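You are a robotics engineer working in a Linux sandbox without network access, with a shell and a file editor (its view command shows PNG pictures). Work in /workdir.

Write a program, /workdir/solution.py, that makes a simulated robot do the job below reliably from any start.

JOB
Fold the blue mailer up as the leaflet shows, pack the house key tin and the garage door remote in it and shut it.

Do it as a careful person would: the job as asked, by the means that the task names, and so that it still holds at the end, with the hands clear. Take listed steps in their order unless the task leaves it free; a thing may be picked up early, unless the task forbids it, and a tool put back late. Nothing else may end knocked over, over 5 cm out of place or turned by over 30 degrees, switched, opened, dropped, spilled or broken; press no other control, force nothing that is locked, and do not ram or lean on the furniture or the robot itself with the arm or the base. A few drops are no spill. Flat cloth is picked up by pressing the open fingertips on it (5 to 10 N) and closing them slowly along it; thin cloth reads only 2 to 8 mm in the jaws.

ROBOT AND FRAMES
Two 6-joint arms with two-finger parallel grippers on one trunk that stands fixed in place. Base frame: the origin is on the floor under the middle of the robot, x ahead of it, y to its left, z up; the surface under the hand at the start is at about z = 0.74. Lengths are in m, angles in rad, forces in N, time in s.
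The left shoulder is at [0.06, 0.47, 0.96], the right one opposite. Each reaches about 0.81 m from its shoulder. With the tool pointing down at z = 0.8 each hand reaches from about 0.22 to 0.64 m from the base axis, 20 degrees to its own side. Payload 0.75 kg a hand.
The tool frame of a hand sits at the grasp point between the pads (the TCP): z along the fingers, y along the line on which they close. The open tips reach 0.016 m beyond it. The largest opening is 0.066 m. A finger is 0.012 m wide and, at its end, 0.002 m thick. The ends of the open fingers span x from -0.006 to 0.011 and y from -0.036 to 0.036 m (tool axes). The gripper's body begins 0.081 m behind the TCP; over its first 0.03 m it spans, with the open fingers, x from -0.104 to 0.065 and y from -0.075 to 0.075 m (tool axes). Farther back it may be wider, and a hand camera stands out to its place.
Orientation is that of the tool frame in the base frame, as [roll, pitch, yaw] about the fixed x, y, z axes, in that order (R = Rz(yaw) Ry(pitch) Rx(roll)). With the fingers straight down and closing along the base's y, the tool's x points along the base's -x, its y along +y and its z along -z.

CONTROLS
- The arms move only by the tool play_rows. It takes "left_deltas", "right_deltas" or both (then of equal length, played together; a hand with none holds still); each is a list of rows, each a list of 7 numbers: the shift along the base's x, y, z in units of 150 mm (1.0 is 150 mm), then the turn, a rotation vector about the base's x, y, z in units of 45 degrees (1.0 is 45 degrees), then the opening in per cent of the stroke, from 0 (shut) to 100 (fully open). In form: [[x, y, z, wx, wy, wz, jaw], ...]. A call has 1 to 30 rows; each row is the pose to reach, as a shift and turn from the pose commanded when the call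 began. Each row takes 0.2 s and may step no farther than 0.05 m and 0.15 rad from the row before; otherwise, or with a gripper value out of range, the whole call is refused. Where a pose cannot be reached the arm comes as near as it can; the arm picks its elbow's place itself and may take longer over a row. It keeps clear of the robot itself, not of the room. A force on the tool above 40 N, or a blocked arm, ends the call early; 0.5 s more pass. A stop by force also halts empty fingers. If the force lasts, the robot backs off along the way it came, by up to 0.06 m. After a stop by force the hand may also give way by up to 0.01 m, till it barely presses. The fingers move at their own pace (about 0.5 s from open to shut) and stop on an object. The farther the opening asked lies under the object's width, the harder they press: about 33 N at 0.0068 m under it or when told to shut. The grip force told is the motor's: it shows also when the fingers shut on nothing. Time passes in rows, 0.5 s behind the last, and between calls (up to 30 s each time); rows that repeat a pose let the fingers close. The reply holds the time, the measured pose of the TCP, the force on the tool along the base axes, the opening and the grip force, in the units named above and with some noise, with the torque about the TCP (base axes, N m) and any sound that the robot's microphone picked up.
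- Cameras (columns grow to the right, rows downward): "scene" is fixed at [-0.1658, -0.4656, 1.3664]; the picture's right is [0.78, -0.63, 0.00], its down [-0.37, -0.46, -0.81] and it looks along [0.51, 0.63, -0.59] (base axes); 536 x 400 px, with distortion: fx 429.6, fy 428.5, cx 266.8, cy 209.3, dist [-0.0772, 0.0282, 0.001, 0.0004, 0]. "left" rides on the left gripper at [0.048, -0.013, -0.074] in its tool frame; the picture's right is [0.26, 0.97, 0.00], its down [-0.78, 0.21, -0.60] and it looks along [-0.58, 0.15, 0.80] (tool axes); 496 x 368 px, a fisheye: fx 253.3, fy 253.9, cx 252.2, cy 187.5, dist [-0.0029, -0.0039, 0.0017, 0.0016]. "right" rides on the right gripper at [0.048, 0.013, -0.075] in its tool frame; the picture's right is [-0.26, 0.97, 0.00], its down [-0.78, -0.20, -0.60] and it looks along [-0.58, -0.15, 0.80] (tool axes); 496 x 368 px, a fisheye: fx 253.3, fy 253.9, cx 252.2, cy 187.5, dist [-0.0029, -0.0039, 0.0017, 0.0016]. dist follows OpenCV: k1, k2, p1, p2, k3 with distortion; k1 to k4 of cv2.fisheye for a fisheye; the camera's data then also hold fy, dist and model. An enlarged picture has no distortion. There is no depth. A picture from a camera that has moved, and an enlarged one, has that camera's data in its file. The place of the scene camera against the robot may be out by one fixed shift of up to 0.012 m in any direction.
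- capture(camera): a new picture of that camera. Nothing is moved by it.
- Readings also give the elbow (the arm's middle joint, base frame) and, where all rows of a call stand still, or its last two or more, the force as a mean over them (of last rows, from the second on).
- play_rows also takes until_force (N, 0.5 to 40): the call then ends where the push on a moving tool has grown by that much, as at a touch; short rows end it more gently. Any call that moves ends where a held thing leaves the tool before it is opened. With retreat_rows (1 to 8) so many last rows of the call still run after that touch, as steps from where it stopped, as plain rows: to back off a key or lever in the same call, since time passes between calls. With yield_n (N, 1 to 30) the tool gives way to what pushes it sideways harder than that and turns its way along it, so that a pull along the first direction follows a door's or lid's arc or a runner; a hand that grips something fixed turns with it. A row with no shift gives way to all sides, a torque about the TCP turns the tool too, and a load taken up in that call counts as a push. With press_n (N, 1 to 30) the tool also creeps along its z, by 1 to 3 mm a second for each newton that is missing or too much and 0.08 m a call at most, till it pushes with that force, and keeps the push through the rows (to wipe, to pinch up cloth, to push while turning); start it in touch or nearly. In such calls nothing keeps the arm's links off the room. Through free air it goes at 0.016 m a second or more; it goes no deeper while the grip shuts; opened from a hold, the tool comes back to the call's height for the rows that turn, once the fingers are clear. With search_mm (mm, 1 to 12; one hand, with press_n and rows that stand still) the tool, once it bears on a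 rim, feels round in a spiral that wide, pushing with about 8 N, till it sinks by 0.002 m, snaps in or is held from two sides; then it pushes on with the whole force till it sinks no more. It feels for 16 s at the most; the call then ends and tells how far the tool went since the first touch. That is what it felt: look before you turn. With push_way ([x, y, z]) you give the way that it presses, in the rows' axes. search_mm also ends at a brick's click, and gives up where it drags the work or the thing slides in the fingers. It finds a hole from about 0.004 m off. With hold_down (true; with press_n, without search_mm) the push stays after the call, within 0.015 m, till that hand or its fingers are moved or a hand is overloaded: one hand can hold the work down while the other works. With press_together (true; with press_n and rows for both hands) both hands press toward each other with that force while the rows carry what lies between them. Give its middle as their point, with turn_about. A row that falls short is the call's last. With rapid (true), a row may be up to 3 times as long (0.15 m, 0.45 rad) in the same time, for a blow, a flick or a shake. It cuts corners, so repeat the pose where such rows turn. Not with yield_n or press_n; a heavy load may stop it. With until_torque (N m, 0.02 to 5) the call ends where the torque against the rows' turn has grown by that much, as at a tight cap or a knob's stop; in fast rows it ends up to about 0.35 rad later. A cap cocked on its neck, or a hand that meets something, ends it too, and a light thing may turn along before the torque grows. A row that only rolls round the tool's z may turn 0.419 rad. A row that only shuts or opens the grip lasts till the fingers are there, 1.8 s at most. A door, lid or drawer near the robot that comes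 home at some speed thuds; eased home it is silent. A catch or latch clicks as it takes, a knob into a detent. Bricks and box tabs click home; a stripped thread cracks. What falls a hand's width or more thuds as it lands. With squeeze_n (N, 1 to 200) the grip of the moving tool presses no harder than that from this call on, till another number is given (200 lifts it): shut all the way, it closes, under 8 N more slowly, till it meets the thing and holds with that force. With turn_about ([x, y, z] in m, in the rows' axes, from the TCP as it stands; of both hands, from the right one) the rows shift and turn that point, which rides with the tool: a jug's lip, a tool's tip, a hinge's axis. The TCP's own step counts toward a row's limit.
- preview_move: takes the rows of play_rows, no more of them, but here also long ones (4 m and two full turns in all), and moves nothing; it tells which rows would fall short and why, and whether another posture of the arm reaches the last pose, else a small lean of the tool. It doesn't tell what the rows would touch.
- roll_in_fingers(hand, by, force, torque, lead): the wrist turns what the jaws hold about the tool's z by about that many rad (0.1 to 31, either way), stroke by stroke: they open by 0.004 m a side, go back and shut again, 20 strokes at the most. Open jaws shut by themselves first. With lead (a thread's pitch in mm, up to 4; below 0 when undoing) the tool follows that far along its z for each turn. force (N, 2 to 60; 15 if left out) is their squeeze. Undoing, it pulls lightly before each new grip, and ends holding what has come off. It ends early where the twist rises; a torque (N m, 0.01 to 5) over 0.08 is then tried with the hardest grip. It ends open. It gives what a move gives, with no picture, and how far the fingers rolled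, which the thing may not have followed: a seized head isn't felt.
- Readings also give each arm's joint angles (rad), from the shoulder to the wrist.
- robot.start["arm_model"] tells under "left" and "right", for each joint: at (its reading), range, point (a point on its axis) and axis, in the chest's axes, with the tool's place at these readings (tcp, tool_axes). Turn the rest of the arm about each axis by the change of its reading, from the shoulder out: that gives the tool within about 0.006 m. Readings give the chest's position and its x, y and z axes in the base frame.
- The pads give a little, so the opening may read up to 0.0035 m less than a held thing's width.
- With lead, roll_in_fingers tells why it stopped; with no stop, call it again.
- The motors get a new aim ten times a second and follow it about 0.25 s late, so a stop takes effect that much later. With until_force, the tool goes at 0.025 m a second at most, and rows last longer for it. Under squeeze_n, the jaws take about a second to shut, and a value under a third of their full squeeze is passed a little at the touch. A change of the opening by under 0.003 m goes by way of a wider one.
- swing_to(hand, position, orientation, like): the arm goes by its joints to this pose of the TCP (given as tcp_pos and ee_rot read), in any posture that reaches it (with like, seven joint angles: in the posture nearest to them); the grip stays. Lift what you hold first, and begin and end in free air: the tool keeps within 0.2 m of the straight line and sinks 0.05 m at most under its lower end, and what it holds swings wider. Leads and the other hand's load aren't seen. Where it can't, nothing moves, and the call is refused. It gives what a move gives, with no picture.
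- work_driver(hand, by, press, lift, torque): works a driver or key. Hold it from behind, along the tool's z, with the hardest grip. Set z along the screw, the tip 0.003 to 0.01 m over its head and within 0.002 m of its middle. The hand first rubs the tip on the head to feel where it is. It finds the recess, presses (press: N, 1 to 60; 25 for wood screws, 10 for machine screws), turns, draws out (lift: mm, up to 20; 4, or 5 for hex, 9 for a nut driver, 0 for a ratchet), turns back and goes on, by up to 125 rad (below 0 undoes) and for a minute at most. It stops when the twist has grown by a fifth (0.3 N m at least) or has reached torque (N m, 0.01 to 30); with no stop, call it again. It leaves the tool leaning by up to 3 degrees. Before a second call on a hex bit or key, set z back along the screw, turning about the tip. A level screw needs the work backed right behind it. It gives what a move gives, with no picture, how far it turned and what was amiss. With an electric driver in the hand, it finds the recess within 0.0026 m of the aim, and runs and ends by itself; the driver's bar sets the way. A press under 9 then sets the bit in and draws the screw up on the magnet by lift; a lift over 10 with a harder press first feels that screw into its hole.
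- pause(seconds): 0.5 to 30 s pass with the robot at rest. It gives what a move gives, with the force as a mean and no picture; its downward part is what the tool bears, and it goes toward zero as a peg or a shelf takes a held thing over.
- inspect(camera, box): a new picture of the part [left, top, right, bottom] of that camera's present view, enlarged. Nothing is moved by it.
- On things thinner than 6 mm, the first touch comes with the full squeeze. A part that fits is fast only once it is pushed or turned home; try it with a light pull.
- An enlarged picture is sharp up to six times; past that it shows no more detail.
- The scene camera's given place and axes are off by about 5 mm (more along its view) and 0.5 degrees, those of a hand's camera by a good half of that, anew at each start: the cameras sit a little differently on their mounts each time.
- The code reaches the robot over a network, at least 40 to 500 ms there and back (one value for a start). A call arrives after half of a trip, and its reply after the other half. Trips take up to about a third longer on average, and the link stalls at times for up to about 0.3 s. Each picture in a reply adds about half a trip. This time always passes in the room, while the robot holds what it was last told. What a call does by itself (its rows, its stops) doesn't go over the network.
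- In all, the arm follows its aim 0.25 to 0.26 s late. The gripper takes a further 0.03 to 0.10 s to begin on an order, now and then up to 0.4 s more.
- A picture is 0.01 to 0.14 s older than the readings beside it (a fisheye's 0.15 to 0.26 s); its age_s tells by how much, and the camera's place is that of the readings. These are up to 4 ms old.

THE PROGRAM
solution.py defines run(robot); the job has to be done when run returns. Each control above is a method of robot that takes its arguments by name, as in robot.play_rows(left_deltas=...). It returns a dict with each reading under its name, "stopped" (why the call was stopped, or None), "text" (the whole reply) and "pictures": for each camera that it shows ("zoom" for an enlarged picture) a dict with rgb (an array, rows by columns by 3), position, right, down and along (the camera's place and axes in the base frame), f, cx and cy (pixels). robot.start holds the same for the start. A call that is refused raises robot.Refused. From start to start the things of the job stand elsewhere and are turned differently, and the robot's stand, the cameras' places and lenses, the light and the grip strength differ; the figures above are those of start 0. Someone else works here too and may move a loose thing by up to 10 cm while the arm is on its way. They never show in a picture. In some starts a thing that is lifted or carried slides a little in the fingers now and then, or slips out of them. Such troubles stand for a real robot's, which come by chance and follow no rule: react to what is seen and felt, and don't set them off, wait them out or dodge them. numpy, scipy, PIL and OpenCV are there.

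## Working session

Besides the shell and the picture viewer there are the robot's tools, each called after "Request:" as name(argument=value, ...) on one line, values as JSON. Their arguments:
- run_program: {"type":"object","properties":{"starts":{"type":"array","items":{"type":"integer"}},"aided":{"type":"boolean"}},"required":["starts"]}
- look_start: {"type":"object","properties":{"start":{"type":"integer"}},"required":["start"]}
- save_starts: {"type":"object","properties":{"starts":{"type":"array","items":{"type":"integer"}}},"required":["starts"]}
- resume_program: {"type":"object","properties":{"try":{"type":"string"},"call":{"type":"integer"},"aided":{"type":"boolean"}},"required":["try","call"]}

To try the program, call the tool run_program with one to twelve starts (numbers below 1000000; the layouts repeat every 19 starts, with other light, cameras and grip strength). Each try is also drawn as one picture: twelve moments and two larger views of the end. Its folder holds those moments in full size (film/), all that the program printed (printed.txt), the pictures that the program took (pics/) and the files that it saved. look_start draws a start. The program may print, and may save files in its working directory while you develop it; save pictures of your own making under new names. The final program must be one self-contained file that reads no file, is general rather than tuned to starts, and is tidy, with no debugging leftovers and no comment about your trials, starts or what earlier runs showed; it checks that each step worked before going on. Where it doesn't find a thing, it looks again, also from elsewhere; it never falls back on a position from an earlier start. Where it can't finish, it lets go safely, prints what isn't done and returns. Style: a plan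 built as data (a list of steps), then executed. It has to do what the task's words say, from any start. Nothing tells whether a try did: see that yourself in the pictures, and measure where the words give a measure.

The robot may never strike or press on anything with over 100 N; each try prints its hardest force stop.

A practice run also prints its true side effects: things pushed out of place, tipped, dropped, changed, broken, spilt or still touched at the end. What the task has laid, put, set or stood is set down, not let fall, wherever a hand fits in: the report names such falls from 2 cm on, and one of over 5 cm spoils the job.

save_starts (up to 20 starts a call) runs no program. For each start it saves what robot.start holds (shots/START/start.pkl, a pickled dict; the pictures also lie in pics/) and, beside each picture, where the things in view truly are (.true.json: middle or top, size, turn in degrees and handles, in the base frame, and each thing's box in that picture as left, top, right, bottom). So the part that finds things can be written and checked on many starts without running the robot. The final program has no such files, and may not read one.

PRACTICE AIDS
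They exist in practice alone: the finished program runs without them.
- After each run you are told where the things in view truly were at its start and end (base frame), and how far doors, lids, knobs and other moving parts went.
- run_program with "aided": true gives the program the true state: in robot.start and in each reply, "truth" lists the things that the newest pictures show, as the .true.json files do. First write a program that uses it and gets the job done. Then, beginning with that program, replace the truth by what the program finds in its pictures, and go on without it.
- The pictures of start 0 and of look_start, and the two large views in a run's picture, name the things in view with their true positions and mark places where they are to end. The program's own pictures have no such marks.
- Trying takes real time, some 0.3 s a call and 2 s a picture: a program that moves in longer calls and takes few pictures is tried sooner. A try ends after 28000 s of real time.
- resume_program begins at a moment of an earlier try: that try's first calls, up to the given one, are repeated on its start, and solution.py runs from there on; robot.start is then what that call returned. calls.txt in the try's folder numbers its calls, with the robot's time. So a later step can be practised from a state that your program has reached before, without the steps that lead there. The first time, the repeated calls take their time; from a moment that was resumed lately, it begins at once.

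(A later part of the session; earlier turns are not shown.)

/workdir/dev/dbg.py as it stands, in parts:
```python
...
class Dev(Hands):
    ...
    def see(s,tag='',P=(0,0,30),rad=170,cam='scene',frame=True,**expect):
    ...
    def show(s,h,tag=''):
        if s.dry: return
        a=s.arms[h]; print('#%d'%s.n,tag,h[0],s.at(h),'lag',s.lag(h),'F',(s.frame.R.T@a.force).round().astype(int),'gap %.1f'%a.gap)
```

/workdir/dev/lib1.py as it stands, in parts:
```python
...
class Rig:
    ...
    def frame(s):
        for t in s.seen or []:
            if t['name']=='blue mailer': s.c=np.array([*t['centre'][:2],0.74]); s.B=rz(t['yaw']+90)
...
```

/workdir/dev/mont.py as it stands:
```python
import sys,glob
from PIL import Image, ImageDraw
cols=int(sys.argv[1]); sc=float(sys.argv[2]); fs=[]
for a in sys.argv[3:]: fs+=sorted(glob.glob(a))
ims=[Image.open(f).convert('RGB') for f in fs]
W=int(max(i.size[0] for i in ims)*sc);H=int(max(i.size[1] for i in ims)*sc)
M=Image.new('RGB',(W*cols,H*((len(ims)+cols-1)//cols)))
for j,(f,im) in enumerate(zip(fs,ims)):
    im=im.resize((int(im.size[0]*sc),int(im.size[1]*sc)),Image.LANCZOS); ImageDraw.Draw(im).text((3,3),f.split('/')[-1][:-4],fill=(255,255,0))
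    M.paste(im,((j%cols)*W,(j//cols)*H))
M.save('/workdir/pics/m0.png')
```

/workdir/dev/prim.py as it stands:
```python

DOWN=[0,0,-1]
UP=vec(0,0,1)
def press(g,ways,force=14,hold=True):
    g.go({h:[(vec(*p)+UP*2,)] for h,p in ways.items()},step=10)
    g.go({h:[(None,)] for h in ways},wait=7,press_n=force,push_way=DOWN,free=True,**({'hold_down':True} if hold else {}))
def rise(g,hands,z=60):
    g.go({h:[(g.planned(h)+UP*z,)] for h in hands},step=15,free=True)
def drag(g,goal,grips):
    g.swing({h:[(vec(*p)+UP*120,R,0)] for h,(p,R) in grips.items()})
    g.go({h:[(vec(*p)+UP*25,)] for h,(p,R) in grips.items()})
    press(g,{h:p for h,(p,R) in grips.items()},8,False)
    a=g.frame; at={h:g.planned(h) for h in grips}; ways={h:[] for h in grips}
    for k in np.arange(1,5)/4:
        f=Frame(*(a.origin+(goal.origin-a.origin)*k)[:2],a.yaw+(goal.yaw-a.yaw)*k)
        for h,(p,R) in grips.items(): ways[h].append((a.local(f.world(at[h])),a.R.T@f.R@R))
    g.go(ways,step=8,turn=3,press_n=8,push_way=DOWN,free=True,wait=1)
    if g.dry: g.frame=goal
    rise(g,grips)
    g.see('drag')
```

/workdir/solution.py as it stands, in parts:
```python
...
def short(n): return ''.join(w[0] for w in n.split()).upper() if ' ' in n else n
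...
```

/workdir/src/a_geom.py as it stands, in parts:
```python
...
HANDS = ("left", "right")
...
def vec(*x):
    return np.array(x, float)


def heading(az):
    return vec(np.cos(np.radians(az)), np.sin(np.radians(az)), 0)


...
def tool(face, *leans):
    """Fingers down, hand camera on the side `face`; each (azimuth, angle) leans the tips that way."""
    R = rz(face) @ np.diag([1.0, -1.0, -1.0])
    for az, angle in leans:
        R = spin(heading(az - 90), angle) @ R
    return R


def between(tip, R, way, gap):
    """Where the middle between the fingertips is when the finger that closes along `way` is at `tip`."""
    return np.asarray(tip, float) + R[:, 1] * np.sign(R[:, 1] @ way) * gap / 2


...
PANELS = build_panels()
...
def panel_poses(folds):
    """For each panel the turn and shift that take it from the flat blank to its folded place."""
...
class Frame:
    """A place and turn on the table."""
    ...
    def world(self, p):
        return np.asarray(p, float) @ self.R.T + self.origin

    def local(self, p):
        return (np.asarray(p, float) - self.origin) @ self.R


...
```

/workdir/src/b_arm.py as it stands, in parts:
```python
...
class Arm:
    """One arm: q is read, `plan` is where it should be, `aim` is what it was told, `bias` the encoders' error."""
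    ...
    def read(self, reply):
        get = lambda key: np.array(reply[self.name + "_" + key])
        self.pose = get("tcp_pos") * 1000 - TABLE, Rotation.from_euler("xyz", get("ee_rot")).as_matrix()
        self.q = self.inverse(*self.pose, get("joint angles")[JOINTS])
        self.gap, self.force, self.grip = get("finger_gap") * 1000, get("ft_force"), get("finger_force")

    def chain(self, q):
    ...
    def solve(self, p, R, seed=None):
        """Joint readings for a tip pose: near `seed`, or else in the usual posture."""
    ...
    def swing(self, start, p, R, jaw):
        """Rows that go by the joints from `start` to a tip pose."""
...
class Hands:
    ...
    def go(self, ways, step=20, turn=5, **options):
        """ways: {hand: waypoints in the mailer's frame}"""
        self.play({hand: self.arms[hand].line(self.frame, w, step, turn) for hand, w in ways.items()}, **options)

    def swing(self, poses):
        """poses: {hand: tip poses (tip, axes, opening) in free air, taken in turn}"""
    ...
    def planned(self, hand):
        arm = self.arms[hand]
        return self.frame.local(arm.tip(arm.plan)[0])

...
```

Request:
run_program(starts=[11], aided=true)

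```text
start 11: the program ran to its end; ended at 125 s after 86 calls; force stops 0; side effects: none; picture: runs/023_start11/film.png
truly, at the start (base frame, m): blue mailer middle [0.37, 0.053, 0.741], turned -97.0 degrees; house key tin middle [0.443, 0.358, 0.748], turned 157.0 degrees; blue mailer inside top [0.373, 0.052, 0.743], turned -97.0 degrees; garage door remote middle [0.381, -0.262, 0.748], turned -5.0 degrees; blue mailer right wall top middle [0.353, -0.091, 0.741], turned to -0.0 degrees (shut 90.0, open 0.0); blue mailer right outer wall middle [0.356, -0.059, 0.741], turned to -0.0 degrees (shut 90.0, open 0.0); blue mailer right inner wall middle [0.349, -0.122, 0.741], turned to -0.0 degrees (shut 90.0, open 0.0); blue mailer right front ear middle [0.284, -0.038, 0.741], turned to -0.0 degrees (shut 90.0, open 0.0); blue mailer right back ear middle [0.431, -0.055, 0.741], turned to 0.0 degrees (shut 90.0, open 0.0); blue mailer front wall middle [0.295, 0.062, 0.741], turned to 0.0 degrees (shut 90.0, open 0.0); blue mailer back wall middle [0.445, 0.044, 0.741], turned to -0.0 degrees (shut 90.0, open 0.0); blue mailer right lid wing middle [0.507, -0.057, 0.741], turned to 0.0 degrees (shut 90.0, open 0.0); blue mailer lid middle [0.518, 0.035, 0.741], turned to -0.0 degrees (shut 90.0, open 0.0); blue mailer left front ear middle [0.308, 0.161, 0.741], turned to -0.0 degrees (shut 90.0, open 0.0); blue mailer left outer wall middle [0.383, 0.164, 0.741], turned to -0.0 degrees (shut 90.0, open 0.0); blue mailer left wall top middle [0.387, 0.197, 0.741], turned to -0.0 degrees (shut 90.0, open 0.0)
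truly, at the end (base frame, m): blue mailer middle [0.378, 0.05, 0.742], turned -98.0 degrees; house key tin middle [0.443, 0.358, 0.748], turned 157.0 degrees; blue mailer inside top [0.382, 0.05, 0.743], turned -98.0 degrees; garage door remote middle [0.381, -0.262, 0.748], turned -5.0 degrees; blue mailer back wall middle [0.453, 0.04, 0.742], turned to 0.0 degrees (shut 90.0, open 0.0); blue mailer front wall middle [0.304, 0.06, 0.742], turned to 0.1 degrees (shut 90.0, open 0.0); blue mailer right outer wall middle [0.363, -0.061, 0.742], turned to 0.1 degrees (shut 90.0, open 0.0); blue mailer right back ear middle [0.438, -0.058, 0.742], turned to 0.3 degrees (shut 90.0, open 0.0); blue mailer left outer wall middle [0.393, 0.162, 0.742], turned to 0.1 degrees (shut 90.0, open 0.0); blue mailer right front ear middle [0.292, -0.039, 0.742], turned to 0.0 degrees (shut 90.0, open 0.0); blue mailer left back ear middle [0.465, 0.14, 0.742], turned to 0.0 degrees (shut 90.0, open 0.0); blue mailer left front ear middle [0.318, 0.159, 0.742], turned to 0.0 degrees (shut 90.0, open 0.0); blue mailer right wall top middle [0.359, -0.093, 0.742], turned to 1.0 degrees (shut 90.0, open 0.0); blue mailer lid middle [0.526, 0.031, 0.742], turned to -0.0 degrees (shut 90.0, open 0.0); blue mailer left wall top middle [0.397, 0.194, 0.742], turned to 0.8 degrees (shut 90.0, open 0.0); blue mailer right inner wall middle [0.355, -0.124, 0.743], turned to 0.9 degrees (shut 90.0, open 0.0)
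truly, parts that move: blue mailer right wall top turns from 90 (shut) to 0 (open) degrees: -0 at the start, -0 to 1.7 on the way, 1 at the end; blue mailer right outer wall turns from 90 (shut) to 0 (open) degrees: -0 at the start, -0 to 2.7 on the way, 0.1 at the end; blue mailer right inner wall turns from 90 (shut) to 0 (open) degrees: -0 at the start, -0 to 1.3 on the way, 0.9 at the end; blue mailer right front ear turns from 90 (shut) to 0 (open) degrees: -0 at the start, -0 to -0 on the way, 0 at the end; blue mailer right back ear turns from 90 (shut) to 0 (open) degrees: 0 at the start, 0 to 0.3 on the way, 0.3 at the end; blue mailer front wall turns from 90 (shut) to 0 (open) degrees: 0 at the start, 0 to 0.1 on the way, 0.1 at the end; blue mailer back wall turns from 90 (shut) to 0 (open) degrees: -0 at the start, -0 to -0 on the way, 0 at the end; blue mailer right lid wing turns from 90 (shut) to 0 (open) degrees: 0 at the start, 0 to 0 on the way, 0 at the end
#4 hold r [ 6.3 42.1  4.5] lag [0. 0. 0.] F [ -4 -10  18] gap 0.0
#5 01h  @376,63,-7
LI slide 15 66 12 dn -7.5,-3.3 F-2,9; in -3.1,-4.0 F-11,2; up -3.4,2.2 F-11,-3; 
#11 02l LO=3 @378,66,-8
#14 03r LO=0 @378,66,-8
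LI force 15 66 8 dn -10.8,-3.2 F-1,10; at -1.2,-3.5 F-8,12; in -1.1,-3.5 F-10,13; up -1.4,-2.3 F-7,-2; 
#21 04l  @378,66,-8
#24 05r  @378,66,-8
LI plain 15 66 12 dn -9.6,-3.5 F-1,12; in -0.7,-3.7 F-15,13; up -0.6,-1.5 F-11,-3; 
#30 06l  @379,66,-9
#33 07r LO=1 @379,66,-9
LI slide 40 66 12 dn -9.1,-2.6 F-3,10; in 11.7,-1.7 F-1,-0; up 13.6,3.6 F0,-4; 
#39 08l LI=3 LO=7 LT=4 @380,67,-9
#42 09r LI=1 LO=1 LT=1 @380,67,-9
#47 hold l [  5.2 -33.3   2. ] lag [0. 0. 0.] F [-9  8 23] gap 0.0
#48 10h  @379,47,-8
RI force 15 66 8 dn -6.7,0.1 F-6,7; at -2.2,-0.4 F-7,5; in -0.7,-0.4 F-12,8; up -0.2,3.1 F-12,-1; 
#55 11l RO=2 @380,46,-8
#58 12r RO=1 @380,45,-8
RI slide 25 0 12 dn -7.2,-0.4 F-6,10; in 0.1,-0.5 F-22,9; up 0.2,4.8 F-13,-3; 
#64 13l RO=3 @381,45,-8
#67 14r RI=1 RO=0 RT=1 @381,45,-8
RI slide 8 66 12 dn -10.1,-0.4 F-2,5; in 1.4,-1.6 F-15,4; up 1.3,1.5 F-10,-2; 
#73 15l RO=2 @382,45,-7
#76 16r RO=0 @382,45,-7
RI plain 8 66 12 dn -12.2,0.1 F3,2; in 0.6,-0.7 F-15,6; up 0.8,1.9 F-12,-2; 
#82 17l RI=-0 RO=1 RT=-0 @382,45,-7
#85 18r RT=1 @382,45,-7
```

```bash
cd /workdir
cat > dev/pose.py <<'EOF'
"""offline choice of tool orientations"""
import numpy as np,pickle,cv2,itertools
from scipy.spatial import cKDTree
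exec(open('/workdir/src/a_geom.py').read()); exec(open('/workdir/src/b_arm.py').read())
np.set_printoptions(precision=0,suppress=True,linewidth=200)
ST=pickle.load(open('/workdir/shots/11/start.pkl','rb')); ARM={h:Arm(h,ST) for h in HANDS}
def loft(levels,step=5):
    P=[]
    for (d0,*a),(d1,*b) in zip(levels,levels[1:]):
        for k in np.linspace(0,1,int((d1-d0)/step)+2):
            x0,x1,y0,y1=np.array(a)*(1-k)+np.array(b)*k; d=d0+(d1-d0)*k
            xs=np.linspace(x0,x1,int((x1-x0)/step)+2); ys=np.linspace(y0,y1,int((y1-y0)/step)+2)
            if (d==levels[0][0] or d==levels[-1][0]): P+=[(x,y,-d) for x in xs for y in ys]
            else: P+=[(x,y,-d) for x in xs for y in (y0,y1)]+[(x,y,-d) for x in (x0,x1) for y in ys]
    return np.array(P)
def bx(d0,d1,*a): return loft([(d0,*a),(d1,*a)],11)
FING=loft([(0,-6,6,0,2),(50,-23,21,4.5,22.5),(66,-29,26,6,26),(88,-20,20,7,26)],7)
BODY=np.r_[bx(88,118,-21,21,-76,76),bx(100,120,-37,28,-35,35),bx(111,155,-117,-68,-24,24),bx(128,150,-68,-40,-12,12),bx(100,150,-40,14,-18,18),bx(150,225,-31,31,-31,31)]
CUBE=np.r_[bx(87,110,40,62,-11,11),bx(98,106,20,40,-4,4)]
def gripper(h,jaw):
    F=FING+[0,jaw/2,0]; return np.r_[F,F*[1,-1,1],BODY,CUBE+[0,-13 if h=='left' else 13,0]]
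DF={}
for n,(_,_,_,o) in PANELS.items():
    m=np.full((1000,1000),255,'u1'); cv2.fillPoly(m,[np.round(np.array(o)+500).astype('i4')],0); DF[n]=cv2.distanceTransform(m,cv2.DIST_L2,5)
def pdist(P,poses,skip=()):
    best=np.full(len(P),999.); who=np.zeros(len(P),int)
    for i,(n,(R,t)) in enumerate(poses.items()):
        if n in skip: continue
        Q=(P-t)@R; ij=np.clip((Q[:,:2]+500.5).astype(int),0,999); d=np.hypot(DF[n][ij[:,1],ij[:,0]],np.maximum(abs(Q[:,2]-1.5)-1.5,0))
        who=np.where(d<best,i,who); best=np.minimum(best,d)
    return best,who
def arm_cloud(h,frame,tip,R,jaw,seed=None):
    a=ARM[h]; q=a.solve(frame.world(tip),frame.R@R,seed); G=gripper(h,jaw); _,_,A,P=a.chain(q)
    w=frame.world(tip-R[:,2]*216); e=P[2]; ax=A[3]*np.sign(A[3]@(w-e)); L=(w-e)@ax; n=np.cross(ax,[0,0,1]); n/=np.linalg.norm(n); m=np.cross(ax,n)
    s,t=np.meshgrid(np.arange(0,L,20),np.arange(0,6.28,0.8)); FA=w-ax*s.reshape(-1,1)+32*(n*np.cos(t).reshape(-1,1)+m*np.sin(t).reshape(-1,1))
    return q,np.r_[G@R.T+tip,frame.local(FA)],np.r_[-G[:,2],np.full(len(FA),250)]
def score(h,frame,tip,R,jaw,poses,other=None,skip=(),near=14):
    """smallest margin in mm (scaled near the tip), and what limits it"""
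    try: q,P,d=arm_cloud(h,frame,np.array(tip,float),R,jaw)
    except Trouble: return -99,'reach'
    Q=np.degrees(q); W=frame.world(P); k=np.clip(60/np.maximum(d,1),1,5); far=d>near
    dist,who=pdist(P[far],poses,skip); i=(dist*k[far]).argmin()
    m={list(poses)[who[i]]+'@d%.0f'%d[far][i]:(dist*k[far])[i]-3,'table':(P[:,2]-np.where(d>80,12,0))[d>45].min(),
       'stand':np.hypot(np.maximum(W[:,0]-180,0),np.maximum(W[:,2]-117,0)).min()-8,
       'leaflet':np.hypot(np.maximum((650+W[:,2]*0.35-W[:,0])*0.94,0),np.maximum(abs(W[:,1]-110)-230,0)).min()-8,
       'q2':(68-Q[1])*3,'q3':(Q[2]-18)*1.5,'q4':168-abs(Q[3]),'q5':min(Q[4]-12,120-Q[4])*2,'q6':168-abs(Q[5])}
    if other is not None: m['other']=other.query(P,distance_upper_bound=80)[0].min()-10
    n=min(m,key=m.get); return m[n],n
def tree(h,frame,tip,R,jaw): return cKDTree(arm_cloud(h,frame,np.array(tip,float),R,jaw)[1])
def search(h,frame,path,make,grid,top=4,other=None,label='',**kw):
    """path: [(tip or f(R), jaw, folds)]; make(*params) -> axes"""
    path=[(t,j,panel_poses(f)) for t,j,f in path]; out=[]; cut=-50
    for prm in itertools.product(*grid):
        R=make(*prm); worst=(999,'')
        for i,(t,j,ps) in enumerate(path):
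            v,n=score(h,frame,t(R) if callable(t) else t,R,j,ps,other[i] if isinstance(other,list) else other,**kw)
            if v<worst[0]: worst=(v,'%s#%d'%(n,i))
            if v<cut: break
        out.append((worst[0],prm,worst[1])); out.sort(key=lambda x:-x[0]); out=out[:top]
        if len(out)==top: cut=max(cut,out[-1][0])
    print(label,'; '.join('%s %.0f %s'%(p,v,n) for v,p,n in out)); return out
T=lambda face,az,lean: tool(face,(az,lean))
def at(name,u,v,folds,z=0):
    R,t=panel_poses(folds)[name]; return R@vec(u,v,z)+t
EOF
cat > /tmp/s1.py <<'EOF'
exec(open('/workdir/dev/pose.py').read())
S1=Frame(355,15,-35)
F0={'front':78}
for b,l,s in ((8,6,115),(22,17,100),(35,22,70),(50,18,35),(65,12,10),(80,10,-5),(100,10,-8),(120,10,-8),(140,10,-8)):
    f=dict(F0,back=b,lid=l)
    for v in (-55,0):
        tip=at('lid' if s>0 else 'back',104.4+s,v,f,-3)
        search('right',S1,[(tip,0,f)],T,[range(-180,180,30),range(90,181,15),range(15,91,15)],top=3,label='b%d v%d %s'%(b,v,tip))
EOF
time python3 /tmp/s1.py
```

```text
b8 v-55 [217. -55.  33.] (-120, 90, 15) 24 flap@d19#0; (-90, 90, 15) 22 flap@d19#0; (-30, 90, 15) 22 flap@d19#0
b8 v0 [217.  -0.  33.] (30, 90, 15) 20 flap@d19#0; (-150, 90, 15) 20 flap@d19#0; (-120, 90, 15) 20 flap@d19#0
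b22 v-55 [181. -55.  83.] (-90, 105, 90) 11 right wing@d50#0; (150, 90, 75) 10 flap@d19#0; (-60, 90, 75) 8 q6#0
b22 v0 [181.  -0.  83.] (60, 90, 15) -2 flap@d19#0; (-120, 90, 15) -3 flap@d19#0; (-90, 135, 90) -3 flap@d19#0
b35 v-55 [136. -55.  91.] (-60, 150, 90) 20 flap@d19#0; (90, 165, 75) 17 q2#0; (-90, 165, 75) 17 q2#0
b35 v0 [136.  -0.  91.] (-90, 150, 75) 12 flap@d50#0; (-90, 135, 90) 10 table#0; (0, 150, 75) 7 lid@d19#0
b50 v-55 [101. -55.  77.] (0, 165, 75) 22 q2#0; (-60, 165, 75) 21 table#0; (-30, 165, 75) 20 lid@d19#0
b50 v0 [101.  -0.  77.] (-60, 150, 75) 12 flap@d88#0; (-150, 150, 75) 11 flap@d87#0; (0, 150, 75) 11 q6#0
b65 v-55 [ 78. -55.  63.] (-60, 150, 75) 19 table#0; (0, 165, 60) 19 lid@d19#0; (120, 165, 60) 18 lid@d19#0
b65 v0 [78. -0. 63.] (-60, 150, 75) 18 right wing@d88#0; (-150, 165, 60) 14 flap@d87#0; (-30, 150, 75) 13 table#0
b80 v-55 [ 60. -55.  53.] (-30, 165, 60) 26 lid@d19#0; (-60, 165, 60) 25 table#0; (0, 165, 60) 24 q6#0
b80 v0 [60. -0. 53.] (-150, 150, 60) 19 table#0; (-120, 150, 60) 17 lid@d19#0; (0, 165, 60) 16 q2#0
b100 v-55 [ 42. -55.  51.] (-90, 180, 45) 42 lid@d50#0; (0, 180, 45) 40 lid@d19#0; (-120, 180, 45) 37 lid@d19#0
b100 v0 [42. -0. 51.] (120, 165, 45) 37 lid@d19#0; (-60, 165, 45) 36 lid@d19#0; (-90, 165, 45) 36 lid@d19#0
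b120 v-55 [ 25. -55.  47.] (-30, 165, 45) 51 right wing@d50#0; (-60, 165, 45) 49 table#0; (-30, 180, 45) 46 q2#0
b120 v0 [25. -0. 47.] (-30, 150, 45) 44 lid@d50#0; (-120, 150, 45) 43 lid@d19#0; (-60, 165, 30) 42 lid@d50#0
b140 v-55 [ 11. -55.  37.] (-180, 180, 30) 59 lid@d55#0; (-150, 180, 30) 59 lid@d55#0; (-120, 180, 30) 59 lid@d55#0
b140 v0 [11. -0. 37.] (-120, 150, 30) 50 lid@d55#0; (150, 150, 30) 50 lid@d50#0; (-30, 150, 30) 50 lid@d50#0
real	2m35.586s
user	2m33.258s
sys	0m0.391s
```

```bash
cd /workdir; cat > /tmp/s1.py <<'EOF'
exec(open('/workdir/dev/pose.py').read())
S1=Frame(355,15,-35)
for F0 in ({'front':78},):
  for tip in ((10,60,3),(0,40,3),(0,70,3),(-10,20,3)):
    path=[(tip,0,dict(F0,back=b,lid=12,flap=5)) for b in (122,105,90)]
    search('left',S1,path,T,[range(-180,180,20),range(-100,1,20),range(35,66,10)],top=3,label='hold %s'%(tip,))
for tip in ((-15,-20,3),(10,-30,3),(15,-50,3)):
    path=[(tip,0,dict(front=b)) for b in (122,90)]
    search('right',S1,path,T,[range(-180,180,20),range(90,181,15),range(35,66,10)],top=3,label='fhold %s'%(tip,))
EOF
time python3 /tmp/s1.py
```

```text
hold (10, 60, 3) (-180, -100, 35) -3 left back ear@d38#0; (-180, -100, 45) -3 left back ear@d38#0; (-180, -80, 35) -3 left back ear@d38#0
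hold (0, 40, 3) (-180, -100, 35) -3 back@d44#0; (-180, -100, 45) -3 back@d50#0; (-180, -80, 35) -3 back@d55#0
hold (0, 70, 3) (-180, -100, 35) -3 left back ear@d44#0; (-180, -100, 45) -3 left back ear@d50#0; (-180, -80, 35) -3 left wing@d55#0
hold (-10, 20, 3) (-180, -100, 35) -3 back@d55#0; (-180, -100, 45) -3 back@d61#0; (-180, -80, 35) -3 lid@d66#0
fhold (-15, -20, 3) (-180, 180, 35) 9 front@d44#0; (-20, 165, 45) 9 table#0; (0, 180, 45) 9 table#0
fhold (10, -30, 3) (0, 180, 35) 25 base@d19#0; (-20, 165, 35) 23 base@d19#0; (-40, 150, 35) 22 base@d19#0
fhold (15, -50, 3) (0, 180, 35) 25 base@d19#0; (-20, 165, 35) 23 base@d19#0; (-40, 135, 35) 23 front@d50#0
real	1m8.006s
user	1m7.260s
sys	0m0.271s
```

```bash
cd /workdir; cat >> dev/prim.py <<'EOF'
def T(face,az,lean): return tool(face,(az,lean))
def at(name,u,v,folds,z=0):
    R,t=panel_poses(folds)[name]; return R@vec(u,v,z)+t
def hold(g,hand,p,R,force=22,back=70):
    p=vec(*p); g.swing({hand:[(p+UP*back,R,0)]}); g.go({hand:[(p+UP*20,)]}); press(g,{hand:p},force)
def peel(g,hand,e,way,R,lifts,gap=66,over=12,out=8,pn=3,look=None):
    """e: edge point on the table; lifts: edge points above"""
    e=vec(e[0],e[1],0); mid=lambda p:between(p,R,way,gap)
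    def st(tag):
        if g.dry: return ''
        t=g.at(hand)-(mid(e)-e)-e; F=g.frame.R.T@g.arms[hand].force
        return '%s %.1f,%.1f F%.0f,%.0f; '%(tag,t@way,t[2],F@way,F[2])
    g.swing({hand:[(mid(e-way*out)+UP*50,R,gap)]})
    g.go({hand:[(mid(e-way*out)+UP*5,)]},step=15)
    g.go({hand:[(None,)]},wait=7,press_n=pn,push_way=DOWN,free=True); s=st('dn')
    z=g.planned(hand)[2]-mid(e)[2]
    g.go({hand:[(mid(e+way*over)+UP*z,)]},step=3,wait=2,press_n=pn,push_way=DOWN); s+=st('in')
    g.go({hand:[(mid(e+way*over)+UP*(z+12),)]},step=4)
    g.go({hand:[(mid(p+way*over),) for p in lifts]},step=8); s+=st('up')
    print('peel',s)
    if look: g.see('p',**look)
    g.go({hand:[(g.planned(hand)-way*(over+25),)]},free=True,step=8)
EOF
cat > dev/p3.py <<'EOF'
S1=Frame(355,15,-35)
def front(g):
    hold(g,'right',(15,20,3),T(-30,150,42)); g.see('h')
    V=40; e=lambda a:at('front',-104.3,V,{'front':a},1.5)
    peel(g,'left',e(0),heading(0),T(-90,0,20),[e(a) for a in (20,30,40,50)],gap=50,look=dict(P=e(30),rad=120,frame=False))
    g.see('r',front=22)
    R=T(-90,0,38); c=lambda a,r=46:at('front',-46.5-r,V,{'front':a},-2)
    g.go({'left':[(vec(-125,V,30),R,0),(vec(-115,V,9),),(vec(-97,V,9),)]},step=10)
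    g.go({'left':[(c(a),) for a in (35,50,65,80,95,110,125,138)]},step=8); g.show('left','138'); g.see('f',frame=False,front=138)
    g.go({'left':[(None,)]},wait=22,press_n=12,free=True); g.show('left','pressed'); g.see('f',frame=False)
    g.go({'left':[(c(a),) for a in (120,100,80,60)]},free=True,step=12); g.see('r',front=78)
    for k in range(2):
        g.go({'left':[(c(a),) for a in (80,100,120,138)]},step=14)
        g.go({'left':[(None,)]},wait=5,press_n=12,free=True)
        g.go({'left':[(c(a),) for a in (120,100,80,60)]},free=True,step=14); g.see('r',front=78)
    g.go({'left':[(vec(-110,V,120),)]}); rise(g,['right'],90)
def back(g):
    g.swing({'left':[(vec(-60,160,160),T(90,-90,20),0),(vec(0,120,90),T(90,-90,42),0)],'right':[(vec(150,-60,140),T(-90,120,25),66)]})
    hold(g,'left',(0,100,3),T(90,-90,42),back=50); g.see('h')
    V=10; ch=lambda k:{'back':k,'lid':k*.85,'flap':k*.35}
    e=lambda k:at('flap',246,V,ch(k),1.5)
    peel(g,'right',e(0),heading(180),tool(-90,(180,15),(90,20)),[e(k) for k in (5,10,15,20)],over=10,look=dict(P=(150,0,50),frame=False))
    g.see('r',(150,0,30),back=7,lid=6,flap=2)
    f=dict(g.folds); ez=at('flap',246,V,f); print('edge',ez)
    R0=T(-60,150,55); g.go({'right':[(ez+vec(22,-12,15),R0,0),(ez*[1,1,0]+vec(15,-8,max(10,ez[2]-18)),),(ez*[1,1,0]+vec(-8,0,max(10,ez[2]-18)),)]},step=12); g.see('u',(150,0,30),frame=False)
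    for part in (((14,11,4,128,65),(22,17,6,110,75)),((35,22,4,70,80),(50,18,4,35,75)),((65,14,4,10,72),(80,12,4,-6,60)),((100,12,4,-10,48),(120,12,4,-10,42),(138,12,4,-10,38))):
        w=[]
        for b,l,fl,s,lean in part:
            f={'back':b,'lid':l,'flap':fl}; w.append((at('flap' if s>90 else 'lid' if s>0 else 'back',104.4+s,V+(30 if b>40 else 0),f,-3),T(-60,150 if b<70 else 160,lean)))
        if g.dry: g.folds.update(f); g.folds['back']=150
        g.go({'right':w},step=10); g.show('right','b%d'%b); g.see('b',(80,0,60),frame=False,**f)
    c=lambda a:at('back',94,V+30,{'back':a},-3)
    g.go({'right':[(None,)]},wait=22,press_n=12,free=True); g.see('b',(80,0,60),frame=False)
    g.go({'right':[(c(a),T(-60,160,lean)) for a,lean in ((120,42),(100,48),(80,60))]+[(c(80)+vec(30,-10,0),)]},free=True,step=12); g.see('r',back=78)
    g.go({'right':[(vec(150,-60,130),T(-60,140,45))]}); g.go({'left':[(vec(0,170,90),)]},free=True); g.see('e')
def run(robot):
    g=Dev(robot)
    drag(g,Frame(350,3,-39),{'left':((-10,115,3),tool(180)),'right':((10,-115,3),tool(180))})
    if g.dry: g.frame=S1
    front(g); back(g)
EOF
./mk dev/prim.py dev/p3.py; python3 dev/dry.py 7
```

```text
#8 hold:383 (4 rows)  l.wrist/r.d405=-1@1
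#9 hold:383 (3 rows)  l.bar/r.d405=-6@3
#10 press:363 (2 rows)  l.bar/r.d405=-7@1
#11 press:364 (8 rows)  l.bar/r.d405=-7@1
#12 peel:391 (17 rows)  l.finger/r.d405=2@1 l.bar/r.d405=-7@9
#17 peel:397 (7 rows)  l.bar/r.d405=-1@7
peel Traceback (most recent call last):
  File "/workdir/dev/dry.py", line 83, in <module>
    m=Mock(); M['run'](m); print('time %.0f s, %d calls'%(m.t,m.dry.n))
              ~~~~~~~~^^^
  File "/workdir/solution.py", line 440, in run
    front(g); back(g)
    ~~~~~^^^
  File "/workdir/solution.py", line 408, in front
    g.go({'left':[(vec(-125,V,30),R,0),(vec(-115,V,9),),(vec(-97,V,9),)]},step=10)
    ~~~~^^^^^^^^^^^^^^^^^^^^^^^^^^^^^^^^^^^^^^^^^^^^^^^^^^^^^^^^^^^^^^^^^^^^^^^^^^
  File "/workdir/solution.py", line 282, in go
    self.play({hand: self.arms[hand].line(self.frame, w, step, turn) for hand, w in ways.items()}, **options)
                     ~~~~~~~~~~~~~~~~~~~~^^^^^^^^^^^^^^^^^^^^^^^^^^^
  File "/workdir/solution.py", line 220, in line
    q = self.solve(p + (p1 - p) * k, rodrigues(w * k) @ R, q)
  File "/workdir/solution.py", line 205, in solve
    raise Trouble("the %s hand cannot reach %s (joints %s)" % (self.name, p.round(), np.degrees(q).round()))
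<run_path>.Trouble: the left hand cannot reach [289. 110.  40.] (joints [ 65.  20. 126. -69.  12. 186.])
```

```bash
cd /workdir; cat > /tmp/s1.py <<'EOF'
exec(open('/workdir/dev/pose.py').read())
S1=Frame(355,15,-35)
V=40
oth=tree('left',S1,(0,100,3),T(90,-90,42),0)
print(score('left',S1,(0,100,3),T(90,-90,42),0,panel_poses({'front':140})),score('left',S1,(0,100,3),T(90,-90,42),0,panel_poses({'front':78,'back':140,'lid':12})))
c=lambda a,r=46:at('front',-46.5-r,V,{'front':a},-2)
L=lambda f,a,b:tool(f,(0,a),(90,b))
path=[((-125,V,9),0,{'front':15})]+[(c(a),0,{'front':a}) for a in (90,140)]
search('right',S1,path,L,[range(-180,180,30),(25,32,40),range(0,50,10)],other=oth,label='R push')
path=[(lambda R:between((-112,V,0),R,heading(0),50),50,{}),(lambda R:between((-72,V,45),R,heading(0),50),50,{})]
search('right',S1,path,L,[(-90,90),(15,20),range(0,40,5)],other=oth,label='R peel',skip=PANELS)
for tip in ((0,100,3),(-8,98,3)):
  search('left',S1,[(tip,0,{'front':140}),(tip,0,{'front':78,'back':140,'lid':12})],T,[range(-180,180,30),(-100,-90,-80),(35,42,50)],label='hold',skip=('left outer','left top','left inner'))
EOF
time python3 /tmp/s1.py
```

```text
(np.float64(-3.0), 'left front ear@d25') (np.float64(-3.0), 'left back ear@d25')
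R push (-180, 25, 30) -8 stand#0; (-180, 25, 40) -8 stand#0; (-180, 32, 40) -8 stand#0; (-150, 25, 30) -8 stand#0
R peel (-90, 15, 15) 6 stand#0; (-90, 15, 20) 2 stand#0; (-90, 20, 15) 0 stand#0; (-90, 15, 25) -3 stand#0
hold (-180, -100, 35) -3 left front ear@d25#0; (-180, -100, 42) -3 left front ear@d25#0; (-180, -90, 35) -3 left front ear@d31#0; (-180, -90, 42) -3 left front ear@d25#0
hold (-180, -100, 35) -3 left front ear@d25#0; (-180, -100, 42) -3 left front ear@d19#0; (-180, -90, 35) -3 left front ear@d25#0; (-180, -90, 42) -3 left front ear@d31#0
real	0m14.635s
user	0m14.437s
sys	0m0.233s
```

```bash
cd /workdir; cat > /tmp/s1.py <<'EOF'
exec(open('/workdir/dev/pose.py').read())
S1=Frame(355,15,-35)
V=40
c=lambda a,r=46:at('front',-46.5-r,V,{'front':a},-2)
L=lambda f,a,b:tool(f,(0,a),(90,b))
path=[((-125,V,9),0,{'front':15})]+[(c(a),0,{'front':a}) for a in (90,140)]
o=search('left',S1,path,L,[range(-180,180,30),(20,28,35),range(-45,10,9)],label='L push',skip=('base','front'))
path=[(lambda R:between((-112,V,0),R,heading(0),50),50,{}),(lambda R:between((-72,V,45),R,heading(0),50),50,{})]
p=search('left',S1,path,L,[(-90,90),(15,20),range(-25,10,5)],label='L peel',skip=PANELS)
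R=L(*o[0][1]); R2=L(*p[0][1])
oth=[tree('left',S1,c(140),R,0),tree('left',S1,between((-72,V,45),R2,heading(0),50),R2,50)]
for tip in ((15,20,3),(10,5,3)):
  search('right',S1,[(tip,0,{'front':140}),(tip,0,{'front':50})],T,[range(-180,180,30),(120,135,150,165),(35,42,50)],other=oth,label='hold',skip=('base',))
for tip in ((-15,100,3),(-12,105,3),(-20,95,3)):
  search('left',S1,[(tip,0,{'front':78,'back':140,'lid':12})],T,[range(-180,180,30),(-90,-80,-70),(35,42,50)],label='hold',skip=('left outer','left top','left inner'))
EOF
time python3 /tmp/s1.py
```

```text
L push (-120, 20, -27) 16 q5#0; (-150, 20, -27) 16 q5#0; (-180, 20, -27) 16 q5#0; (-120, 20, -36) 16 table#0
L peel (-90, 15, -25) 23 q5#0; (90, 15, -25) 23 q5#0; (-90, 15, -5) 21 q5#0; (-90, 15, 0) 21 stand#0
hold (-90, 150, 35) 19 table#0; (90, 150, 35) 19 table#0; (0, 150, 35) 19 other#1; (120, 165, 35) 19 q2#0
hold (120, 165, 35) 22 back@d31#0; (0, 165, 35) 19 other#0; (-90, 165, 35) 18 table#0; (90, 150, 35) 17 front@d44#0
hold (150, -90, 42) 1 left wing@d50#0; (120, -90, 50) 1 left wing@d44#0; (-30, -90, 42) 0 left wing@d55#0; (60, -90, 42) 0 left wing@d55#0
hold (60, -90, 42) 6 left wing@d55#0; (-30, -90, 42) 5 table#0; (150, -90, 42) 5 table#0; (120, -90, 50) 5 table#0
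hold (90, -90, 50) -3 left wing@d55#0; (-180, -90, 35) -3 left wing@d44#0; (-180, -90, 42) -3 left wing@d50#0; (-180, -80, 35) -3 left wing@d61#0
real	0m18.651s
user	0m18.394s
sys	0m0.299s
```

```bash
cd /workdir; python3 - <<'EOF'
s=open('dev/p3.py').read()
s=s.replace("    hold(g,'right',(15,20,3),T(-30,150,42))","    g.swing({'left':[(vec(-90,110,120),T(-90,0,15),50)]}); hold(g,'right',(15,15,3),T(-90,152,37))")
s=s.replace("T(-90,0,20),[e(a)","T(-90,0,17),[e(a)").replace("R=T(-90,0,38); c=","R=tool(-110,(0,22),(90,-31)); c=")
s=s.replace("""((100,12,4,-10,48),(120,12,4,-10,42),(138,12,4,-10,38))):
        w=[]""","""((100,12,4,-10,48),(120,12,4,-10,42)),((138,12,4,-10,38),)):
        w=[]
        if part[0][0]==138: g.go({'left':[(vec(0,106,20),),(vec(0,190,100),)]},free=True)""")
s=s.replace("g.go({'left':[(vec(0,170,90),)]},free=True); ","").replace("g.go({'right':[(None,)]},wait=22,press_n=12,free=True)","g.go({'right':[(None,)]},wait=22,press_n=12,free=True,push_way=list(g.frame.R@vec(-.3,0,-1)))")
open('dev/p3.py','w').write(s)
EOF
./mk dev/prim.py dev/p3.py; python3 dev/dry.py 7
```

```text
peel 
#19 front:408 (12 rows)  l q[ 46  29 125 101  21  -8] q5min 9 l.finger/front=2@12
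#20 front:409 (17 rows)  l.finger/front=2@1
#21 front:410 (23 rows)  l.finger/front=2@3
#23 front:413 (8 rows)  l.finger/front=2@3
#25 front:415 (8 rows)  l.finger/front=2@5
#26 front:413 (8 rows)  l.finger/front=2@3
#28 front:415 (8 rows)  l.finger/front=2@5
peel 
edge [241.9  10.   40.7]Traceback (most recent call last):
  File "/workdir/dev/dry.py", line 83, in <module>
    m=Mock(); M['run'](m); print('time %.0f s, %d calls'%(m.t,m.dry.n))
              ~~~~~~~~^^^
  File "/workdir/solution.py", line 441, in run
    front(g); back(g)
              ~~~~^^^
  File "/workdir/solution.py", line 425, in back
    R0=T(-60,150,55); g.go({'right':[(ez+vec(22,-12,15),R0,0),(ez*[1,1,0]+vec(15,-8,max(10,ez[2]-18)),),(ez*[1,1,0]+vec(-8,0,max(10,ez[2]-18)),)]},step=12); g.see('u',(150,0,30),frame=False)
                      ~~~~^^^^^^^^^^^^^^^^^^^^^^^^^^^^^^^^^^^^^^^^^^^^^^^^^^^^^^^^^^^^^^^^^^^^^^^^^^^^^^^^^^^^^^^^^^^^^^^^^^^^^^^^^^^^^^^^^^^^^^^^^^^^^^^^^
  File "/workdir/solution.py", line 282, in go
    self.play({hand: self.arms[hand].line(self.frame, w, step, turn) for hand, w in ways.items()}, **options)
                     ~~~~~~~~~~~~~~~~~~~~^^^^^^^^^^^^^^^^^^^^^^^^^^^
  File "/workdir/solution.py", line 220, in line
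    q = self.solve(p + (p1 - p) * k, rodrigues(w * k) @ R, q)
  File "/workdir/solution.py", line 205, in solve
    raise Trouble("the %s hand cannot reach %s (joints %s)" % (self.name, p.round(), np.degrees(q).round()))
<run_path>.Trouble: the right hand cannot reach [ 564. -133.   64.] (joints [ 17.  72.  29.  54.  88. -70.])
```

```bash
cd /workdir; cat > /tmp/s1.py <<'EOF'
exec(open('/workdir/dev/pose.py').read())
S1=Frame(355,15,-35)
F0={'front':78}
for b,l,s,v in ((9,7,118,-60),(16,12,112,-60),(25,18,95,-56),(35,22,72,-50),(48,20,40,-35),(62,14,12,-15),(80,12,-6,10),(100,12,-10,35)):
    f=dict(F0,back=b,lid=l,flap=4)
    tip=at('flap' if s>90 else 'lid' if s>0 else 'back',104.4+s,v,f,-3)
    search('right',S1,[(tip,0,f)],lambda r,az,lean:T(az+180+r,az,lean),[(-30,0,30),range(95,176,10),range(50,91,8)],top=3,label='b%d v%d %s'%(b,v,tip))
EOF
time python3 /tmp/s1.py
```

```text
b9 v-60 [218. -60.  41.] (-30, 95, 58) 26 flap@d19#0; (0, 95, 50) 24 flap@d19#0; (-30, 95, 50) 24 flap@d19#0
b16 v-60 [203. -60.  68.] (-30, 95, 74) 26 table#0; (-30, 105, 74) 21 flap@d19#0; (-30, 95, 66) 21 flap@d19#0
b25 v-56 [171. -56.  88.] (0, 145, 90) 14 flap@d19#0; (-30, 115, 90) 13 flap@d19#0; (-30, 125, 90) 12 flap@d19#0
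b35 v-50 [137. -50.  93.] (-30, 145, 90) 18 flap@d19#0; (-30, 155, 82) 14 flap@d19#0; (0, 145, 90) 11 lid@d19#0
b48 v-35 [104. -35.  80.] (-30, 155, 82) 21 q2#0; (-30, 145, 82) 20 lid@d50#0; (0, 155, 82) 19 table#0
b62 v-15 [ 81. -15.  63.] (-30, 155, 74) 21 table#0; (-30, 155, 66) 17 lid@d19#0; (0, 155, 74) 16 table#0
b80 v10 [60. 10. 52.] (-30, 155, 66) 23 q2#0; (-30, 155, 58) 19 lid@d88#0; (0, 155, 66) 19 table#0
b100 v35 [43. 35. 49.] (0, 145, 58) 30 lid@d88#0; (-30, 145, 58) 30 lid@d88#0; (30, 155, 50) 28 q2#0
real	0m22.154s
user	0m22.080s
sys	0m0.228s
```

```bash
cd /workdir; python3 - <<'EOF'
s=open('dev/p3.py').read()
a=s.index("    f=dict(g.folds); ez="); b=s.index("        if g.dry: g.folds.update(f)")
s=s[:a]+"""    f=dict(g.folds); ez=at('flap',221,-67,f); print('edge',ez); z=max(12,ez[2]-16); B=lambda az,lean:T(az+150,az,lean)
    g.go({'right':[(vec(280,-60,110),)]}); g.swing({'right':[(vec(ez[0],-105,z+45),B(98,52),0)]})
    g.go({'right':[(vec(ez[0],-85,z),),(vec(ez[0],-54,z),)]},step=12); g.see('u',(150,0,30),frame=False)
    for part in (((11,8,116,-54,100,62),(16,12,112,-54,105,74),(25,18,95,-52,125,86)),((35,22,72,-48,147,86),(48,20,40,-35,152,82)),((62,14,12,-15,155,74),(80,12,-6,10,155,64)),((100,12,-10,35,152,54),(120,12,-10,35,155,45)),((138,12,-10,35,160,38),)):
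        w=[]
        if part[0][0]==138: g.go({'left':[(vec(0,106,20),),(vec(0,190,100),)]},free=True)
        for b,l,s,v,az,lean in part:
            f={'back':b,'lid':l,'flap':4}; w.append((at('flap' if s>90 else 'lid' if s>0 else 'back',104.4+s,v,f,-3),B(az,lean)))
"""+s[b:]
s=s.replace("V+30,{'back':a}","35,{'back':a}").replace("T(-60,160,lean)) for a,lean in ((120,42),(100,48),(80,60))","B(155,lean)) for a,lean in ((120,45),(100,54),(80,64))").replace("T(-60,140,45)","B(140,55)").replace("; g.folds['back']=150","; g.folds['back']=160").replace("vec(150,-60,130)","vec(170,-80,100)")
s=s.replace("tool(-110,(0,22),(90,-31))","tool(-110,(0,22),(90,-33))").replace("[(vec(-125,V,30),R,0),","[(vec(-125,V,60),tool(-90,(0,10),(90,-15)),0),(vec(-125,V,30),R,0),")
open('dev/p3.py','w').write(s)
EOF
./mk dev/prim.py dev/p3.py; python3 dev/dry.py 17 | grep -v "finger/front=2@[0-9]*$"
```

```text
peel 
peel 
edge [217.7 -67.   34.2]
#46 back:426 (8 rows)  r.finger/flap=2@8
time 128 s, 55 calls
```

Request:
run_program(starts=[11], aided=true)

```text
start 11: the program crashed; ended at 34 s after 17 calls; force stops 1, the hardest at 40 N; side effects: none; picture: runs/024_start11/film.png
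truly, at the start (base frame, m): blue mailer middle [0.37, 0.053, 0.741], turned -97.0 degrees; house key tin middle [0.443, 0.358, 0.748], turned 157.0 degrees; blue mailer inside top [0.373, 0.052, 0.743], turned -97.0 degrees; garage door remote middle [0.381, -0.262, 0.748], turned -5.0 degrees; blue mailer right wall top middle [0.353, -0.091, 0.741], turned to -0.0 degrees (shut 90.0, open 0.0); blue mailer right outer wall middle [0.356, -0.059, 0.741], turned to -0.0 degrees (shut 90.0, open 0.0); blue mailer right inner wall middle [0.349, -0.122, 0.741], turned to -0.0 degrees (shut 90.0, open 0.0); blue mailer right front ear middle [0.284, -0.038, 0.741], turned to -0.0 degrees (shut 90.0, open 0.0); blue mailer right back ear middle [0.431, -0.055, 0.741], turned to 0.0 degrees (shut 90.0, open 0.0); blue mailer front wall middle [0.295, 0.062, 0.741], turned to 0.0 degrees (shut 90.0, open 0.0); blue mailer back wall middle [0.445, 0.044, 0.741], turned to -0.0 degrees (shut 90.0, open 0.0); blue mailer right lid wing middle [0.507, -0.057, 0.741], turned to 0.0 degrees (shut 90.0, open 0.0); blue mailer lid middle [0.518, 0.035, 0.741], turned to -0.0 degrees (shut 90.0, open 0.0); blue mailer left front ear middle [0.308, 0.161, 0.741], turned to -0.0 degrees (shut 90.0, open 0.0); blue mailer left outer wall middle [0.383, 0.164, 0.741], turned to -0.0 degrees (shut 90.0, open 0.0); blue mailer left wall top middle [0.387, 0.197, 0.741], turned to -0.0 degrees (shut 90.0, open 0.0)
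truly, at the end (base frame, m): blue mailer middle [0.365, 0.022, 0.741], turned -124.0 degrees; house key tin middle [0.443, 0.358, 0.748], turned 157.0 degrees; blue mailer inside top [0.368, 0.02, 0.743], turned -124.0 degrees; garage door remote middle [0.381, -0.262, 0.748], turned -5.0 degrees; blue mailer front wall middle [0.303, 0.065, 0.742], turned to 0.0 degrees (shut 90.0, open 0.0); blue mailer back wall middle [0.428, -0.02, 0.742], turned to 0.1 degrees (shut 90.0, open 0.0); blue mailer left front ear middle [0.36, 0.147, 0.742], turned to 0.1 degrees (shut 90.0, open 0.0); blue mailer left outer wall middle [0.429, 0.115, 0.742], turned to 0.8 degrees (shut 90.0, open 0.0); blue mailer left back ear middle [0.483, 0.063, 0.742], turned to 0.4 degrees (shut 90.0, open 0.0); blue mailer right outer wall middle [0.302, -0.07, 0.742], turned to 0.2 degrees (shut 90.0, open 0.0); blue mailer right back ear middle [0.37, -0.102, 0.742], turned to 0.3 degrees (shut 90.0, open 0.0); blue mailer lid middle [0.489, -0.062, 0.742], turned to -0.1 degrees (shut 90.0, open 0.0); blue mailer left wall top middle [0.447, 0.142, 0.742], turned to 0.3 degrees (shut 90.0, open 0.0); blue mailer right front ear middle [0.248, -0.018, 0.742], turned to 0.3 degrees (shut 90.0, open 0.0); blue mailer right wall top middle [0.283, -0.097, 0.742], turned to 0.3 degrees (shut 90.0, open 0.0); blue mailer left lid wing middle [0.541, 0.015, 0.742], turned to 0.1 degrees (shut 90.0, open 0.0)
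truly, parts that move: blue mailer right wall top turns from 90 (shut) to 0 (open) degrees: -0 at the start, -0 to 0.5 on the way, 0.3 at the end; blue mailer right outer wall turns from 90 (shut) to 0 (open) degrees: -0 at the start, -0.1 to 0.2 on the way, 0.2 at the end; blue mailer right inner wall turns from 90 (shut) to 0 (open) degrees: -0 at the start, -0 to -0 on the way, -0 at the end; blue mailer right front ear turns from 90 (shut) to 0 (open) degrees: -0 at the start, -0 to 0.3 on the way, 0.3 at the end; blue mailer right back ear turns from 90 (shut) to 0 (open) degrees: 0 at the start, 0 to 0.3 on the way, 0.3 at the end; blue mailer front wall turns from 90 (shut) to 0 (open) degrees: 0 at the start, 0 to 0.2 on the way, 0 at the end; blue mailer back wall turns from 90 (shut) to 0 (open) degrees: -0 at the start, -0 to 0.1 on the way, 0.1 at the end; blue mailer right lid wing turns from 90 (shut) to 0 (open) degrees: 0 at the start, 0 to 0.1 on the way, 0.1 at the end
#7 01drag  @353,14,-34
#13 02h  @358,21,-34
Traceback (most recent call last):
  File "solution.py", line 442, in run
    front(g); back(g)
    ~~~~~^^^
  File "solution.py", line 405, in front
    peel(g,'left',e(0),heading(0),T(-90,0,17),[e(a) for a in (20,30,40,50)],gap=50,look=dict(P=e(30),rad=120,frame=False))
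    ~~~~^^^^^^^^^^^^^^^^^^^^^^^^^^^^^^^^^^^^^^^^^^^^^^^^^^^^^^^^^^^^^^^^^^^^^^^^^^^^^^^^^^^^^^^^^^^^^^^^^^^^^^^^^^^^^^^^^^
  File "solution.py", line 395, in peel
    g.go({hand:[(mid(e+way*over)+UP*z,)]},step=3,wait=2,press_n=pn,push_way=DOWN); s+=st('in')
    ~~~~^^^^^^^^^^^^^^^^^^^^^^^^^^^^^^^^^^^^^^^^^^^^^^^^^^^^^^^^^^^^^^^^^^^^^^^^^
  File "solution.py", line 282, in go
    self.play({hand: self.arms[hand].line(self.frame, w, step, turn) for hand, w in ways.items()}, **options)
    ~~~~~~~~~^^^^^^^^^^^^^^^^^^^^^^^^^^^^^^^^^^^^^^^^^^^^^^^^^^^^^^^^^^^^^^^^^^^^^^^^^^^^^^^^^^^^^^^^^^^^^^^^
  File "solution.py", line 274, in play
    raise Trouble(reply["stopped"])
<run_path>.Trouble: stopped in row 7 (right hand): the force on the tool passed its limit at 40 N (the readings are from after the stop); the commanded pose is now the measured one
```

```bash
cd /workdir; tail -8 runs/024_start11/calls.txt | cut -c1-260; python3 dev/mont.py 2 1 runs/024_start11/02h.png runs/024_start11/film/11*
```

```text
10 22.9 s play_rows
11 24.0 s play_rows
12 26.4 s play_rows
13 26.6 s inspect
14 28.1 s play_rows
15 29.6 s play_rows
16 31.9 s play_rows
17 34.0 s play_rows
```

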